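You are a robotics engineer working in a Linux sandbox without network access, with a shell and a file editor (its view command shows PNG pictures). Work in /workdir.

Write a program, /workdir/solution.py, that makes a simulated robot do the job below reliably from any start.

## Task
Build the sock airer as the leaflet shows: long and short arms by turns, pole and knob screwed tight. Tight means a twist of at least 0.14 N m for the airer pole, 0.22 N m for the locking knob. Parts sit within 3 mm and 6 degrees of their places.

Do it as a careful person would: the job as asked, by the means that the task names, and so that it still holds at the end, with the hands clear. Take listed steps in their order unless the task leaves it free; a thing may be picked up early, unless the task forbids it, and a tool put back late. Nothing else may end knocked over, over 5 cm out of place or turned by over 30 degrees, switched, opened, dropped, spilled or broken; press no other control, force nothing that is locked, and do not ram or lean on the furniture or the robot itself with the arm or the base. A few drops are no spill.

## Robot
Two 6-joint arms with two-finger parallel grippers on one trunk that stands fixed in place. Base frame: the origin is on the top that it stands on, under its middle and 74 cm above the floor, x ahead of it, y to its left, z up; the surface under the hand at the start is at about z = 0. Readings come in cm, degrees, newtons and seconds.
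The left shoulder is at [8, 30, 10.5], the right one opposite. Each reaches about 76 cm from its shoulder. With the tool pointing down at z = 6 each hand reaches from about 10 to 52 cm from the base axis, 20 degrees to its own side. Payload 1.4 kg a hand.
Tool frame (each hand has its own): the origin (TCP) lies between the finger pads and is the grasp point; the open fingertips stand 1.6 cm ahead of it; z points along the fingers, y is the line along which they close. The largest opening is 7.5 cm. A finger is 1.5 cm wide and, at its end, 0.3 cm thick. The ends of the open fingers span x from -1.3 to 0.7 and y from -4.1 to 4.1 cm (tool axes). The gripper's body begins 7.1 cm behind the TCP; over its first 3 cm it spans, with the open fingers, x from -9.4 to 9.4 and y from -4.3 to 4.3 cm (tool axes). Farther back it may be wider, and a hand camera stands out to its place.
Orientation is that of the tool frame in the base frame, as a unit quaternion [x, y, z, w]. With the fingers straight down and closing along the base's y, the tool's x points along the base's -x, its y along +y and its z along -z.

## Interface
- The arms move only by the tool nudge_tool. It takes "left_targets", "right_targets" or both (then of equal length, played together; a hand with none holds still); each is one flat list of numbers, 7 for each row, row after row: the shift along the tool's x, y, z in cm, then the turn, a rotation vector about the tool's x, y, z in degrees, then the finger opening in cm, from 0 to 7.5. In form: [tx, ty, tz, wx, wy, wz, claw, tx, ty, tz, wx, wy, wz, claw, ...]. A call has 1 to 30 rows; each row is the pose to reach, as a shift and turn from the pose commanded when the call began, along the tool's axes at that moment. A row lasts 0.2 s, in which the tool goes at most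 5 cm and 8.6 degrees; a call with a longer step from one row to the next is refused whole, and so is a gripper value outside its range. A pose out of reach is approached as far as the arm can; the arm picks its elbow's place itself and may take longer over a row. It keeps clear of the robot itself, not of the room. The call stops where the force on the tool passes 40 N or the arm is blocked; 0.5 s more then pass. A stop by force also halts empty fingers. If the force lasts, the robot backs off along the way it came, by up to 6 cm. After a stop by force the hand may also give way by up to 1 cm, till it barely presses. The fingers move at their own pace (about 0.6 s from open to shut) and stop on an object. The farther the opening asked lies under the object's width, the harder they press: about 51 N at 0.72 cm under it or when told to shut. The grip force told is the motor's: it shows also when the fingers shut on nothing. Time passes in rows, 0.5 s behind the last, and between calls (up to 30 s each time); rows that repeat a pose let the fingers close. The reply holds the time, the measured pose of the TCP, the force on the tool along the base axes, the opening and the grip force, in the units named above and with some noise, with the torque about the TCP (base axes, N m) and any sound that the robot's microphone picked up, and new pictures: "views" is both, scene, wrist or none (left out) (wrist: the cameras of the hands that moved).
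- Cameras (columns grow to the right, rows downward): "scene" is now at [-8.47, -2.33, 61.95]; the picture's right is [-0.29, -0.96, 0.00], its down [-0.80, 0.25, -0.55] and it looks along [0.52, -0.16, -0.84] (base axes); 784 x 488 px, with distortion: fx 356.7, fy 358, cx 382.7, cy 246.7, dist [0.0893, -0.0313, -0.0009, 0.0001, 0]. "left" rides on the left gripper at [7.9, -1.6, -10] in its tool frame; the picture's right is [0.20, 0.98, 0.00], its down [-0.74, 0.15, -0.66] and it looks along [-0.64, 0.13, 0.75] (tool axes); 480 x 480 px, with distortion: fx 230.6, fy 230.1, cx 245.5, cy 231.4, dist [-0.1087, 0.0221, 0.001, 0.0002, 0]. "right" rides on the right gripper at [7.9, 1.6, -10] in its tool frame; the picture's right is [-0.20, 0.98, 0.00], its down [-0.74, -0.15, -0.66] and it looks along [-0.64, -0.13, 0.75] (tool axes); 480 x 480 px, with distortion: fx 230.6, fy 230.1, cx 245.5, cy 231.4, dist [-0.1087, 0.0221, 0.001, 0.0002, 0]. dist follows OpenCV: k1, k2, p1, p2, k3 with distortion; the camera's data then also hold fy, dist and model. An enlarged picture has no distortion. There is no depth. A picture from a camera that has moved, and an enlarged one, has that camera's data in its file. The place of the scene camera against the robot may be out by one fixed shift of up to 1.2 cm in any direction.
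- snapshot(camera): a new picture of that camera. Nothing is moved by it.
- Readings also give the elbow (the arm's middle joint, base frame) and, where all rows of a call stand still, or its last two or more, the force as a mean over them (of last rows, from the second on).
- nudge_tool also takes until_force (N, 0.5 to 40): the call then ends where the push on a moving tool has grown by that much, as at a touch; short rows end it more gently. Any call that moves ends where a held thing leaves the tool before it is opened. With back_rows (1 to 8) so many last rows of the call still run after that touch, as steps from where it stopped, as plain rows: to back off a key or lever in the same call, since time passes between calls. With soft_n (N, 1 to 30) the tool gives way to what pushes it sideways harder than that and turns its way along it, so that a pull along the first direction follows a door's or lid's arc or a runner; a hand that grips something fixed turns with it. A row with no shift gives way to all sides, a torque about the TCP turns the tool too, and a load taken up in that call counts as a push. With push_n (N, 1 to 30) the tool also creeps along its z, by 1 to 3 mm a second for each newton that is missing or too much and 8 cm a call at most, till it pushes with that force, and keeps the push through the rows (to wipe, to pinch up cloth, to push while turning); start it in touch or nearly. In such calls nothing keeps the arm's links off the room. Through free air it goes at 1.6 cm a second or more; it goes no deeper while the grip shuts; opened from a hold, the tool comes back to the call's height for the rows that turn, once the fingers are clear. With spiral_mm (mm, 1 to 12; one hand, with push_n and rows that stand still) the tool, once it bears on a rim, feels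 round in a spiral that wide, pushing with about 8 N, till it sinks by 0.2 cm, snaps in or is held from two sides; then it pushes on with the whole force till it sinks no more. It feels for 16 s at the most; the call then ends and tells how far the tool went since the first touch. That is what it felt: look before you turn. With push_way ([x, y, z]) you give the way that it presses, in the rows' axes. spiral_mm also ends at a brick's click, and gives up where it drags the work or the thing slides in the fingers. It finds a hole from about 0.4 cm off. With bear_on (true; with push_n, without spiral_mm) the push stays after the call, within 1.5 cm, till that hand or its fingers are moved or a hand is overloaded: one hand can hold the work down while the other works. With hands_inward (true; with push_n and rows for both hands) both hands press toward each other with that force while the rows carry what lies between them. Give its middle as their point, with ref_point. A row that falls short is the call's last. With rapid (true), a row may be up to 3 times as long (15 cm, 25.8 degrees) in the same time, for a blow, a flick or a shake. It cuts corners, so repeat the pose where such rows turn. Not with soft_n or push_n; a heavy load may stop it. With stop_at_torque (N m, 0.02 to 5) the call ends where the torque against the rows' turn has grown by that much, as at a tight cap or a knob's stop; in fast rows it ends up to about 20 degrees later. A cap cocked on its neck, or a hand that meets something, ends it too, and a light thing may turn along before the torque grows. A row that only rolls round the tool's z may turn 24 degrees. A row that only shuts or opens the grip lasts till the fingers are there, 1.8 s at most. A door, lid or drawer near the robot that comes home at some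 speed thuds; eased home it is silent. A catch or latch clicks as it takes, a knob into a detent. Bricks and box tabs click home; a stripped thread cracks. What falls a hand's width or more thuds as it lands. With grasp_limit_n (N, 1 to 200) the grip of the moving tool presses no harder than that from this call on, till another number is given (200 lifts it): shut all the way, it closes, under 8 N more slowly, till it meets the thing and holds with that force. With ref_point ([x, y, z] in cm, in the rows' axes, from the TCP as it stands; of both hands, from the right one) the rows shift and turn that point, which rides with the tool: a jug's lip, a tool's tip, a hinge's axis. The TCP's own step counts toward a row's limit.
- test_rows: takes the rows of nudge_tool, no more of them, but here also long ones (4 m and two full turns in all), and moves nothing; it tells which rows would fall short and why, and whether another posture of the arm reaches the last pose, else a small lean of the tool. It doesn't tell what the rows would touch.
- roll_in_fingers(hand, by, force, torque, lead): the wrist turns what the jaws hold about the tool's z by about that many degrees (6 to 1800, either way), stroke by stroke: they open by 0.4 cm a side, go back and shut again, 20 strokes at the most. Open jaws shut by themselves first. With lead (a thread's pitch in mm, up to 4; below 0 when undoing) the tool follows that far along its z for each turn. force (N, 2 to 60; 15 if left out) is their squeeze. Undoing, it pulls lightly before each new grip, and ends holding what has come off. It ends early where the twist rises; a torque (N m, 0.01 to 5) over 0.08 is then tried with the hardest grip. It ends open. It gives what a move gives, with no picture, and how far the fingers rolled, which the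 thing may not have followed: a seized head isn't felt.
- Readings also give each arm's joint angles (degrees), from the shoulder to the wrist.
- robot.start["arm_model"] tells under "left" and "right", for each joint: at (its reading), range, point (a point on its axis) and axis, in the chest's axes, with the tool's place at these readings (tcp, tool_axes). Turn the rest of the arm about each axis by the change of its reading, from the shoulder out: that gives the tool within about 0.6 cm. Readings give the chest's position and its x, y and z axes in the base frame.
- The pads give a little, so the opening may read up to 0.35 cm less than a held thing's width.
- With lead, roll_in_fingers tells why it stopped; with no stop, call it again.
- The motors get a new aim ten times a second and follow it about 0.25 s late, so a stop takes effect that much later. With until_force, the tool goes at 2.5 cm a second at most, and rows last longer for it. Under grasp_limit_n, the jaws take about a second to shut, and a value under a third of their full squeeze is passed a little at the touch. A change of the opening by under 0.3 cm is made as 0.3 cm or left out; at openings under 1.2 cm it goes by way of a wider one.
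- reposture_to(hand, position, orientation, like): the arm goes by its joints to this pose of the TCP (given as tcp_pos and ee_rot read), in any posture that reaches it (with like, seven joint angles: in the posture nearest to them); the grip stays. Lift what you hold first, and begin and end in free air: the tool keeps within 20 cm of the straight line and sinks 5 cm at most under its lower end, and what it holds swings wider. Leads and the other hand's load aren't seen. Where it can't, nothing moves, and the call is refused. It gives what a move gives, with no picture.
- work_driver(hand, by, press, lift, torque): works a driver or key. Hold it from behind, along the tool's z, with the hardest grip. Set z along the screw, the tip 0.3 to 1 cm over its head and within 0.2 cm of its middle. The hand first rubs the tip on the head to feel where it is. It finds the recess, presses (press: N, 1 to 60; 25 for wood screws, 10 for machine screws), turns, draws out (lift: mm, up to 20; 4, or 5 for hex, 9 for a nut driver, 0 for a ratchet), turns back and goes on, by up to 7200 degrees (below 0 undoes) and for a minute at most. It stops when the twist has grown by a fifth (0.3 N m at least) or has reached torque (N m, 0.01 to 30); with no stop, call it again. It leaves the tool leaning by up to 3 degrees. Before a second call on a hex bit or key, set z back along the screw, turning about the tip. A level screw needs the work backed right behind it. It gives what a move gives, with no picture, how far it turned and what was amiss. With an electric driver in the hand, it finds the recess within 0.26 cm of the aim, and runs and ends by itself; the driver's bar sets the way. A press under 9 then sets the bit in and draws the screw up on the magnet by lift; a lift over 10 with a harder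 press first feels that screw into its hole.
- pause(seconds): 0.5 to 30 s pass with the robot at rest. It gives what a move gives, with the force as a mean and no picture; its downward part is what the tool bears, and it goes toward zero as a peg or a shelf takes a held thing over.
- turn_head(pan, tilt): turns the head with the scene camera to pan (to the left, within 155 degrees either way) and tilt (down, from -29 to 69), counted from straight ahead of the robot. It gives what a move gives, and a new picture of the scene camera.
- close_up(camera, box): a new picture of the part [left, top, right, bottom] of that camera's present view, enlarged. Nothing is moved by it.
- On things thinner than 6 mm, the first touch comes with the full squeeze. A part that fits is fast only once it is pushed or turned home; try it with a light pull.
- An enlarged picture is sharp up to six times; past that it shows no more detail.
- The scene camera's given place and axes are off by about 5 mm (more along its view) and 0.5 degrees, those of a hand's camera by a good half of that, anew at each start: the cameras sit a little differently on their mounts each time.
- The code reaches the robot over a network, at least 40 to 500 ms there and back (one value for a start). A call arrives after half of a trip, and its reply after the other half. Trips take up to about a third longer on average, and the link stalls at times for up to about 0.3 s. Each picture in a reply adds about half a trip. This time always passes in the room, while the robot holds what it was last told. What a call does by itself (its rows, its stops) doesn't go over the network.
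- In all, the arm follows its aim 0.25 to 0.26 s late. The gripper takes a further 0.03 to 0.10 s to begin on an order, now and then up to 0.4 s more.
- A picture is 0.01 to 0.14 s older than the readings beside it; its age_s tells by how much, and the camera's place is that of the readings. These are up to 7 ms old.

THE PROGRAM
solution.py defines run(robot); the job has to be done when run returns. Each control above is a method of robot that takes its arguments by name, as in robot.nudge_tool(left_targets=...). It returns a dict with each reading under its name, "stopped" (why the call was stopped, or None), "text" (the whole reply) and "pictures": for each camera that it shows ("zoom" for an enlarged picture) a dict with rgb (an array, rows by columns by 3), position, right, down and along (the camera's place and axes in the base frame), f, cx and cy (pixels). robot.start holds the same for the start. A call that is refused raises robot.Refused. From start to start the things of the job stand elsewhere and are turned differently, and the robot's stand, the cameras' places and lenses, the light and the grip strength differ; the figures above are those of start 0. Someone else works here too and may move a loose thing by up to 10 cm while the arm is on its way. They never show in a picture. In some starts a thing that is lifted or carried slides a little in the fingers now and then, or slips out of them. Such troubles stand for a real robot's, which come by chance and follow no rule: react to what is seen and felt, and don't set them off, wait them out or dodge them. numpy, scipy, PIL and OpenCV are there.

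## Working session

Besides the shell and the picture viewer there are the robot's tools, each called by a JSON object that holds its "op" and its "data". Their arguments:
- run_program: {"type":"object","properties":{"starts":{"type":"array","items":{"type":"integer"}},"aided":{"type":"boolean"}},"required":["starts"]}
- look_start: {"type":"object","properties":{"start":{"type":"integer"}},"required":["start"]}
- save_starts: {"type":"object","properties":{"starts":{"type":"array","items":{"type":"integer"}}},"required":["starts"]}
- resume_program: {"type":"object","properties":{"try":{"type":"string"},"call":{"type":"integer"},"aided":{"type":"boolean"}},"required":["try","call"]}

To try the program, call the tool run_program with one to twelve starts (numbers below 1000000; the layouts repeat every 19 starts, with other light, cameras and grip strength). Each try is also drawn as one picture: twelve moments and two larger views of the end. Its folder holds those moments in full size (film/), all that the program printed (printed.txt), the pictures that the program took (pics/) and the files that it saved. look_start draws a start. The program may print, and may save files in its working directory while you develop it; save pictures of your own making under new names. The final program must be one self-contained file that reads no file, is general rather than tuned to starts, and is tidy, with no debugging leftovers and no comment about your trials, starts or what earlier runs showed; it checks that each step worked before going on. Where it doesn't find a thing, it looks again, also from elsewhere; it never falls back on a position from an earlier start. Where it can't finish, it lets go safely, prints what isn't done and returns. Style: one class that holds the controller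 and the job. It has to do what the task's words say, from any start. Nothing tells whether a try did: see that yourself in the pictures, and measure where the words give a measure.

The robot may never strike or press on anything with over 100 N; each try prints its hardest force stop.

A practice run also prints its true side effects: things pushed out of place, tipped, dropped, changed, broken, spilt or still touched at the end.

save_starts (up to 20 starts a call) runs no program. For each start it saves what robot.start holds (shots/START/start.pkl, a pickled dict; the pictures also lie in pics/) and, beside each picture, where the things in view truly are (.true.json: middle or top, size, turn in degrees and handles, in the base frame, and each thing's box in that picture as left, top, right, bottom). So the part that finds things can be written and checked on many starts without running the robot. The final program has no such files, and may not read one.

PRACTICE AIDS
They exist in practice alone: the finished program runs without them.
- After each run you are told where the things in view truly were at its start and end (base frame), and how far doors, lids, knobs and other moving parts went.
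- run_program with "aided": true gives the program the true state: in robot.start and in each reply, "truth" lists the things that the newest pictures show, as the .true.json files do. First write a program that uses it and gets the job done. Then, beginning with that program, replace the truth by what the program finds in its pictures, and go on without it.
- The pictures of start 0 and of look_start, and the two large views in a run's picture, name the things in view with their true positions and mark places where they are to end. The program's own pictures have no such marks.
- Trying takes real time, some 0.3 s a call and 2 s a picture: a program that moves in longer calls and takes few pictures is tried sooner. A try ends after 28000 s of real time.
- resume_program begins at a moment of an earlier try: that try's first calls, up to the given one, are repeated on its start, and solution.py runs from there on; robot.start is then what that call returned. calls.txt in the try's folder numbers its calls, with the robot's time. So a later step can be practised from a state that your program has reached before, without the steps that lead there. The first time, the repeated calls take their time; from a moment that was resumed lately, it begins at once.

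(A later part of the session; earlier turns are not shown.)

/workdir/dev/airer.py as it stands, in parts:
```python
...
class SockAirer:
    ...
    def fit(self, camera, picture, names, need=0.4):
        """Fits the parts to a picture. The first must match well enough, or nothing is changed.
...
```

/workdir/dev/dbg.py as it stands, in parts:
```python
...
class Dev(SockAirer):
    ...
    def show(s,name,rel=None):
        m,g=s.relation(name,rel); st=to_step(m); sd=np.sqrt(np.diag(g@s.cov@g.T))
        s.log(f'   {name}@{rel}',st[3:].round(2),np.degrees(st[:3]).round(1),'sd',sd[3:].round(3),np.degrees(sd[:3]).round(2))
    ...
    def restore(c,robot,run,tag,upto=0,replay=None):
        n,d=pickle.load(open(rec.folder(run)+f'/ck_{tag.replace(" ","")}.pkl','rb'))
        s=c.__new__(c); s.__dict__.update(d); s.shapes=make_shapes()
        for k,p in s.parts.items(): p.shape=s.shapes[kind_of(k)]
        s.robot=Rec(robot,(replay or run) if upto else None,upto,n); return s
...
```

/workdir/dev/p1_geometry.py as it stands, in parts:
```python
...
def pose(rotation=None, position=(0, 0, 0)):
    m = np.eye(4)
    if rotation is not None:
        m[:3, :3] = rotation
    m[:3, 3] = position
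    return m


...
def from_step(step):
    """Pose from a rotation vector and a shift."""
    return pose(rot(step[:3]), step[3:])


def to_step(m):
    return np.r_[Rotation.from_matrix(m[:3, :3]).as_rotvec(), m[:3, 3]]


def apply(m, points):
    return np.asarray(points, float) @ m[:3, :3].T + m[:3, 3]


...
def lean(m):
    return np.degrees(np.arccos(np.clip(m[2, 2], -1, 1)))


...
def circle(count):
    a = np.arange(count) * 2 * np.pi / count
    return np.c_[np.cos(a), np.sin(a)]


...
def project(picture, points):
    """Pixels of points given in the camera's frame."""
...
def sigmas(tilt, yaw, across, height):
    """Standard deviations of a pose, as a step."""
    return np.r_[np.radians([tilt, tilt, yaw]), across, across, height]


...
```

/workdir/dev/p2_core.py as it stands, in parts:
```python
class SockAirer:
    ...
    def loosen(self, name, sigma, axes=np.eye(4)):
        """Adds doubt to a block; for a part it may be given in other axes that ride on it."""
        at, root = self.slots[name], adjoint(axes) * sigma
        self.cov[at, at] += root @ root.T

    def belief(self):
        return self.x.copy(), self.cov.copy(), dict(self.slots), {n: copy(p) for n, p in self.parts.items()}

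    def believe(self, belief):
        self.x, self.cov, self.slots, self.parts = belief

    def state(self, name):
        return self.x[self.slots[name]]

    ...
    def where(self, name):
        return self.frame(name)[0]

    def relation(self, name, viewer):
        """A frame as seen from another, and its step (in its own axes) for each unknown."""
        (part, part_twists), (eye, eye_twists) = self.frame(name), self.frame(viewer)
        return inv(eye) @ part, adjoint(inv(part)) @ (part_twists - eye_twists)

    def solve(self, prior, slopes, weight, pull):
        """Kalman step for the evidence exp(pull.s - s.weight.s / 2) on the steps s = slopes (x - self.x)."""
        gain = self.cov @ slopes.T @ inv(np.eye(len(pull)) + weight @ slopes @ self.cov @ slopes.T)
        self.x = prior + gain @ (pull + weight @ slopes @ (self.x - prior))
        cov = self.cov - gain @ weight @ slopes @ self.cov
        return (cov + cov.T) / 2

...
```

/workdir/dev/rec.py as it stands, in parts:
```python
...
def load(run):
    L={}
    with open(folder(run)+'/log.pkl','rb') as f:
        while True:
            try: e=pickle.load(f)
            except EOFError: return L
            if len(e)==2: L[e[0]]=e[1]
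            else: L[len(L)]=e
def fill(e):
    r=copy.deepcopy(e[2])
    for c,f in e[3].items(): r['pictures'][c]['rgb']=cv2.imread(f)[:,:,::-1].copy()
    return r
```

```bash
cd /workdir; head -60 runs/020_start5/dev.txt | tail -42 | cut -c1-150; cat > /tmp/a.py <<'E'
import sys; sys.path.insert(0,'/workdir/dev')
from dbg import *
s=Dev.restore(None,'020_start5','rec401')
L=rec.load('020_start5'); pic=rec.fill(L[401])['pictures']['zoom']
b=s.belief(); s.loosen('cover',sigmas(0,0,1,1)); s.fit('right',pic,['cover']); true=s.relation('cover','right camera')[0]; s.believe(b)
def miss(): 
    m=s.relation('cover','right camera')[0]; print('miss in base',(s.where('right camera')[:3,:3]@(true-m)[:3,3]).round(2),np.degrees(to_step(inv(m)@true)[:2]).round(2))
miss()
# remove base-shift prior
at=s.slots['right base']; H=np.zeros((3,len(s.x))); H[:,at][:,3:]=np.eye(3)
W=-np.diag(1/np.array([.8,.8,.5])**2)*0.97
s.cov=s.solve(s.x,H,W,W@(-H@s.x)); miss(); print(s.state('right base').round(3),np.degrees(s.state('right joints')).round(2))
at=s.slots['right joints']; H=np.zeros((6,len(s.x))); H[:,at]=np.eye(6)
W=-np.diag(1/np.radians([0.7, 0.7, 1, 3, 3, 2.5])**2)*0.6
s.cov=s.solve(s.x,H,W,W@(-H@s.x)); miss(); print(s.state('right base').round(3),np.degrees(s.state('right joints')).round(2))
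s.show('cover','right camera')
E
python3 /tmp/a.py
```

```text
[14] fit scene x5.9 short2:0.36 sur 3.7
[14] fit scene x5.9 short2:0.23 sur 4.2
[15] fit scene x5.8 short3:0.95 sur 0.6
[15] fit scene x5.8 short3:0.69 sur 2.2
[16] fit scene x6.0 short4:0.97 sur 0.8
[16] fit scene x6.0 short4:0.67 sur 2.1
[17] fit scene x6.1 knob:0.98 sur 1.0
== checkpoint pole call 17 t=8.6
[20] fit right x1.8 pole:0.89 sur 3.8
[22] fit right x1.4 pole:0.87 sur 1.3
[24] at pole pads [ 0.11  0.03 -0.19] tilt 35.0 roll 0.1 sd 0.21 F[5.9, -4.5, 1.8] Tz 0.01 o6.5 g0.1 
[25] shut pole pads [ 0.09  0.01 -0.04] tilt 35.2 roll 0.1 sd 0.21 F[5.1, -3.3, 2.2] Tz 0.02 o2.39 g37.0 
[27] fit right x1.3 pole:1.00 sur 1.2
[27] held pole pads [ 0.1  -0.11 -0.05] tilt 34.2 roll 0.0 sd 0.11 F[-2.4, 2.3, -3.6] Tz -0.02 o2.39 g36.6 
[29] fit right x1.2 pole:0.90 sur 0.6
[29] held pole pads [ 0.11 -0.11 -0.04] tilt 34.1 roll -0.0 sd 0.11 F[1.8, -0.2, 1.7] Tz -0.09 o2.39 g36.6 
[30] fit right x3.3 pole:0.79 foot:0.79 sur 2.8
[30] watch pole off [-0.58 -0.73  3.26] [-1.3  1.2  0.3] sd 0.05 F[1.8, -0.2, 1.7] Tz -0.09 o2.39 g36.6 
[32] fit right x3.3 pole:0.90 foot:0.91 sur 2.1
[33] fit scene x6.1 pole:0.85 foot:0.97 sur 0.9
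[33] watch pole off [-0.08  0.04  1.88] [0.2 0.4 0.5] sd 0.01 F[2.5, -1.6, 1.5] Tz 0.03 o2.39 g36.9 
[41] crept pole off [ 0.08 -0.01  1.17] [ 0.1 -0.1  0.1] sd 0.05 F[-1.3, 0.2, -2.3] Tz 0.06 o2.39 g36.6 
[43] fit right x3.6 pole:0.92 foot:0.91 sur 2.8
[44] fit scene x6.0 pole:0.87 foot:0.96 sur 2.1
[44] watch pole off [0.06 0.04 0.76] [ 0.2 -0.1 -0.2] sd 0.01 F[0.8, -0.2, 2.4] Tz -0.03 o2.39 g36.7 
[45] stroke 0.11 pole off [0.   0.   0.73] [ -0.    0.  -99.8] sd 0.05 F[-2.4, -1.5, 0.5] Tz 0.1 o2.39 g36.6 
[47] fit right x3.6 pole:0.81 foot:0.92 sur 5.6
[47] watch pole off [-0.01  0.01  0.51] [  0.   -0.1 -99.8] sd 0.02 F[1.9, 1.5, 1.5] Tz 0.02 o3.69 g0.2 
[50] stroke 0.10 pole off [-0.01  0.01  0.47] [ -0.1   0.  160.5] sd 0.02 F[-0.7, -3.0, -0.3] Tz 0.09 o2.39 g33.5 
[54] stroke 0.07 pole off [-0.01  0.01  0.44] [-0.  -0.  60.9] sd 0.02 F[-2.8, -2.5, 0.1] Tz 0.07 o2.39 g32.2 
[58] stroke 0.04 pole off [-0.01  0.01  0.4 ] [  0.   -0.1 -38.7] sd 0.02 F[-2.5, -2.5, 0.8] Tz 0.04 o2.39 g32.6 
[62] stroke 0.07 pole off [-0.01  0.01  0.37] [   0.1   -0.  -138.6] sd 0.02 F[0.3, -3.3, -0.9] Tz 0.07 o2.39 g33.1 
[66] stroke 0.05 pole off [-0.01  0.01  0.34] [ -0.1  -0.  121.8] sd 0.02 F[-0.1, -2.9, -0.5] Tz 0.05 o2.39 g32.8 
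[70] stroke 0.08 pole off [-0.01  0.01  0.3 ] [-0.  -0.1 22.6] sd 0.02 F[-0.9, -2.5, 2.5] Tz 0.08 o2.39 g32.4 
[74] stroke 0.06 pole off [-0.01  0.01  0.27] [  0.   -0.1 -76.8] sd 0.02 F[-1.8, -2.2, 0.2] Tz 0.06 o2.39 g33.3 
[78] stroke 0.11 pole off [-0.01  0.01  0.23] [   0.1   -0.  -176.6] sd 0.02 F[-2.2, -3.6, 0.6] Tz 0.11 o2.39 g31.9 
[82] stroke 0.11 pole off [-0.01  0.01  0.2 ] [-0.1 -0.  84.1] sd 0.02 F[-2.1, -3.1, 0.9] Tz 0.11 o2.39 g32.6 
[86] stroke 0.11 pole off [-0.01  0.01  0.16] [ -0.   -0.1 -15.4] sd 0.02 F[-2.6, -3.3, 0.5] Tz 0.11 o2.39 g32.1 
[88] fit right x3.8 pole:0.77 foot:0.91 sur 1.5
[88] watch pole off [-0.01  0.01  0.17] [ -0.   -0.1 -15.4] sd 0.02 F[0.6, 2.9, 2.5] Tz 0.01 o3.69 g0.0 
[91] stroke 0.08 pole off [-0.01  0.01  0.13] [   0.1   -0.1 -114.4] sd 0.02 F[-0.2, -3.0, 0.4] Tz 0.08 o2.39 g32.8 
[95] stroke 0.08 pole off [-0.01  0.01  0.1 ] [ -0.1   0.  145.8] sd 0.02 F[-0.8, -3.4, -0.4] Tz 0.08 o2.39 g31.9 
[401] fit right x4.0 cover:0.81 sur 3.2
miss in base [ 1.24  0.35 -0.08] [ 0.27 -0.62]
miss in base [ 1.25  0.34 -0.09] [ 0.26 -0.62]
[-0.    -0.024  0.     3.766  0.762 -0.816] [ 0.05  0.93  0.66  6.73  0.8  -4.85]
miss in base [ 1.25  0.34 -0.09] [ 0.26 -0.62]
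[-0.    -0.024  0.     3.766  0.761 -0.816] [ 0.06  0.94  0.65  6.74  0.8  -4.85]
   cover@right camera [-0.35 -7.58 19.87] [ -49.1 -119.3  -97.1] sd [0.088 0.089 0.087] [0.24 0.24 0.31]
```

```bash
cd /workdir; cat > /tmp/a.py <<'E'
import sys; sys.path.insert(0,'/workdir/dev')
from dbg import *
L=rec.load('020_start0')
print(L[452][2]['text'][:900])
t=np.array(L[452][1]['right_targets']).reshape(-1,7); r=L[450][2]
M=pose(Rotation.from_quat(r['right_ee_rot']).as_matrix(),r['right_tcp_pos'])
for k,row in enumerate(t):
    m=M@from_step(np.r_[np.radians(row[3:6]),row[:3]])
    if k%2==0: print(k+1,m[:3,3].round(1),round(180-lean(m)),round(norm(m[:2,3]-(33,-18)),1))
L=rec.load('020_start13')
for n in range(146,150): print(n,L[n][0],L[n][2].get('stopped'),L[n][2].get('right_tcp_pos'),L[n][2].get('right_opening'),L[n][2].get('right_grip_force'))
print(L[149][2]['text'][:700])
E
python3 /tmp/a.py; tail -32 runs/020_start13/dev.txt | cut -c1-160; ls runs/020_start0 runs/020_start0/film
```

```text
time_s: 681.2
left_tcp_pos: [32.29, 33.65, 18.89]
left_ee_rot: [-0.04, 0.986, 0.003, 0.161]
left_contact_force: [-0.5, -0.1, -1.1]
left_wrist_torque: [0.01, -0.01, -0.02]
left_opening: 7.49
left_grip_force: 0.0
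left_joint angles: [-8.3, -7.2, 0.0, 96.4, 72.4, 88.4, -3.4]
left_elbow: [4.7, 29.81, 36.68]
right_tcp_pos: [29.21, 3.42, 19.33]
right_ee_rot: [-0.393, 0.871, 0.15, 0.253]
right_contact_force: [-0.1, 0.2, 1.7]
right_wrist_torque: [0.03, 0.02, 0.03]
right_opening: 0.0
right_grip_force: 38.1
right_joint angles: [54.5, 8.8, 0.0, 83.4, 53.5, 89.7, 5.9]
right_elbow: [9.49, -25.11, 36.6]
right joints allow a turn about the tool's z of: [110.0, -130.0]
chest position: [0.0, 0.02, 10.52]
chest axes: [[1.0, 0.0, 0.0], [0.0, 1.0, 0.0], [0.0, 0.0, 1.0]]
head pan, tilt: [-16.1, 55.0]
heard: thud
stopped in row 29 (right hand): the held thing left the tool; the commanded pose is now the measur
1 [ 39.9 -34.1   7.8] 3 17.5
3 [ 43.9 -34.9  11.8] 12 20.1
5 [ 47.1 -34.5  17.2] 23 21.7
7 [ 49.4 -32.1  22.6] 33 21.6
9 [ 50.8 -28.1  27.3] 42 20.5
11 [ 51.3 -23.5  31.6] 51 19.1
13 [ 50.7 -18.5  35.5] 59 17.7
15 [ 49.2 -13.3  38.9] 65 16.8
17 [46.6 -8.1 41.5] 71 16.9
19 [43.2 -2.8 41.9] 73 18.3
21 [39.7  1.5 39. ] 69 20.6
23 [36.7  3.9 33.9] 61 22.2
25 [34.   4.7 28.3] 52 22.8
27 [31.2  4.3 22.6] 41 22.3
29 [28.2  2.7 17.2] 30 21.2
146 close_up None None None None
147 nudge_tool None [32.8, -3.64, 2.29] 7.49 0.1
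148 nudge_tool None [32.94, -3.76, 2.27] 5.68 32.4
149 nudge_tool stopped in row 6 (right hand): the held thing left the tool; the commanded pose is now the measured one [32.97, -3.64, 6.23] 2.14 0.1
time_s: 258.7
left_tcp_pos: [32.21, 33.48, 18.98]
left_ee_rot: [-0.031, 0.984, 0.022, 0.175]
left_contact_force: [-0.1, 0.3, 1.3]
left_wrist_torque: [-0.02, 0.0, 0.04]
left_opening: 7.49
left_grip_force: 0.1
left_joint angles: [-6.5, -9.1, 0.0, 98.0, 70.8, 90.9, -3.1]
left_elbow: [3.78, 29.8, 36.59]
right_tcp_pos: [32.97, -3.64, 6.23]
right_ee_rot: [-0.314, 0.9, 0.111, 0.282]
right_contact_force: [0.3, 0.2, 0.0]
right_wrist_torque: [-0.02, 0.02, 0.02]
right_opening: 2.14
right_grip_force: 0.1
right_joint angles: [44.7, 3.6, 0.0, 119.7, 21.4, 92.3, 5.5]
right_elbow: [8.6, -27.4, 36.9]
right joints allow a turn about the tool's z of: [110.0, -130.0]
chest position: [0.02, 0.01, 10.49]
chest ax
[104] fit right x3.7 pole:0.97 foot:0.86 sur 1.3
[104] watch pole off [-0.01  0.01  0.07] [-0.1 -0.1  2.5] sd 0.02 F[0.6, 1.4, 0.1] Tz -0.06 o3.7 g0.0 
[110] twists [0.   0.16 0.17 0.4  0.45] friction 0.09 pole off [-0.01  0.01  0.06] [-0.1 -0.1 -5.8] sd 0.02 F[3.7, -1.5, 3.0] Tz 0.54 o2.42 g31.9 
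[113] fit right x4.7 pole:0.83 foot:0.94 sur 1.9
[114] fit scene x6.0 pole:0.89 foot:0.97 sur 1.6
[114] watch pole off [-0.    0.01  0.06] [-0.1  0.2 -5.8] sd 0.01 F[-0.7, 0.7, -3.0] Tz -0.07 o6.5 g0.1 
== checkpoint hub call 114 t=194.0
[117] fit right x3.8 hub:0.88 sur 3.6
[119] fit right x3.0 hub:0.01 sur 0.2
== RECOVER hub the hub isn't where it was
== checkpoint rec119 call 119 t=202.0
[125] fit scene x6.2 hub:0.92 sur 1.0
== checkpoint hub call 125 t=216.1
[127] fit left x3.7 hub:0.89 sur 1.1
[129] fit left x3.1 hub:0.91 sur 1.0
[130] at hub pads [-0.04  0.06  0.05] tilt 19.9 roll 0.1 sd 0.20 F[1.0, 0.6, 2.5] Tz 0.01 o7.5 g0.1 
[131] shut hub pads [-0.05  0.03 -0.1 ] tilt 19.9 roll 0.1 sd 0.20 F[-4.0, 0.8, 1.8] Tz -0.04 o5.68 g32.2 
[133] fit left x3.1 hub:0.75 sur 1.9
[133] held hub pads [-0.06 -0.01 -0.09] tilt 20.3 roll 0.0 sd 0.12 F[0.3, -0.2, -3.2] Tz -0.03 o5.68 g32.7 
[135] fit left x3.2 hub:0.37 sur 5.2
[136] fit left x2.5 hub:0.85 sur 1.2
[136] held hub pads [ 0.04 -0.    0.52] tilt 19.8 roll 0.5 sd 0.12 F[-4.2, 5.4, -2.2] Tz 0.04 o5.68 g32.2 
[137] down hub at [33.79 -3.74  0.03] sd 0.64 F[0.2, -0.7, 5.0] Tz -0.03 o5.68 g32.5 
[140] fit left x3.6 hub:0.90 sur 1.2
[144] fit right x3.6 hub:0.89 sur 1.6
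[146] fit right x3.0 hub:0.80 sur 1.4
[147] at hub pads [-0.03  0.06  0.05] tilt 35.4 roll 0.1 sd 0.11 F[-0.1, -0.6, 2.3] Tz 0.05 o7.49 g0.1 
[148] shut hub pads [0.16 0.1  0.03] tilt 35.4 roll -0.1 sd 0.11 F[-2.4, -0.8, -0.3] Tz -0.01 o5.68 g32.4 
== RECOVER hub the right arm was stopped in row 6 (right hand): the held thing left the tool; the commanded pose is now the measured one
== checkpoint rec149 call 149 t=258.7
GAVE UP lost it
== checkpoint end call 151 t=258.7
runs/020_start0:
calls.txt
ck_cover.pkl
ck_end.pkl
ck_hub.pkl
ck_knob.pkl
ck_long1.pkl
ck_long2.pkl
ck_long3.pkl
ck_long4.pkl
ck_pole.pkl
ck_rec126.pkl
ck_rec452.pkl
ck_short1.pkl
ck_short2.pkl
ck_short3.pkl
ck_short4.pkl
dev.txt
film
film.png
img
log.pkl
ov
pics
printed.txt
solution.py

runs/020_start0/film:
00_0s.png
01_18s.png
02_59s.png
03_86s.png
04_137s.png
05_176s.png
06_243s.png
07_295s.png
08_410s.png
09_509s.png
10_667s.png
11_682s.png
```

```bash
cd /workdir
cp dev/p1_geometry.py dev/p1_v1.py; cp dev/p2_core.py dev/p2_v1.py; cp dev/p3_job.py dev/p3_v1.py; rm -f dev/p1_old.py dev/p2_old.py
cat > /tmp/a.py <<'E'
import sys; sys.path.insert(0,'/workdir/dev')
from dbg import *
ims=[]
for k in (0,8):
    s=Dev.restore(None,f'020_start{k}','pole'); pic=s.lenses['scene']
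    c=s.where('pole')[:3,3]; print(c, s.where('rack long')[:3,3])
    xs,ys=np.meshgrid(np.arange(-40,15,.1),np.arange(-15,25,.1),indexing='ij')
    P=np.stack([c[0]-xs-25,c[1]-ys+10,0*xs+1.0],-1)
    px=project(pic,apply(inv(s.where('scene camera')),P)).astype(np.float32)
    im=cv2.remap(pic['rgb'][:,:,::-1],px[...,0],px[...,1],cv2.INTER_CUBIC)
    for d in range(0,550,50): cv2.line(im,(0,d),(8,d),(0,0,255))
    for d in range(0,400,50): cv2.line(im,(d,0),(d,8),(0,0,255))
    cv2.circle(im,(250,150),3,(0,0,255)); ims.append(im)
cv2.imwrite('pics/m.jpg',np.hstack(ims))
E
python3 /tmp/a.py
```

```text
[ 48.0250349  -56.1062786    1.00083113] [22.88027489 10.36468297  0.        ]
[ 47.99346643 -64.94390768   1.00563063] [26.35015728  1.3257611   0.        ]
```

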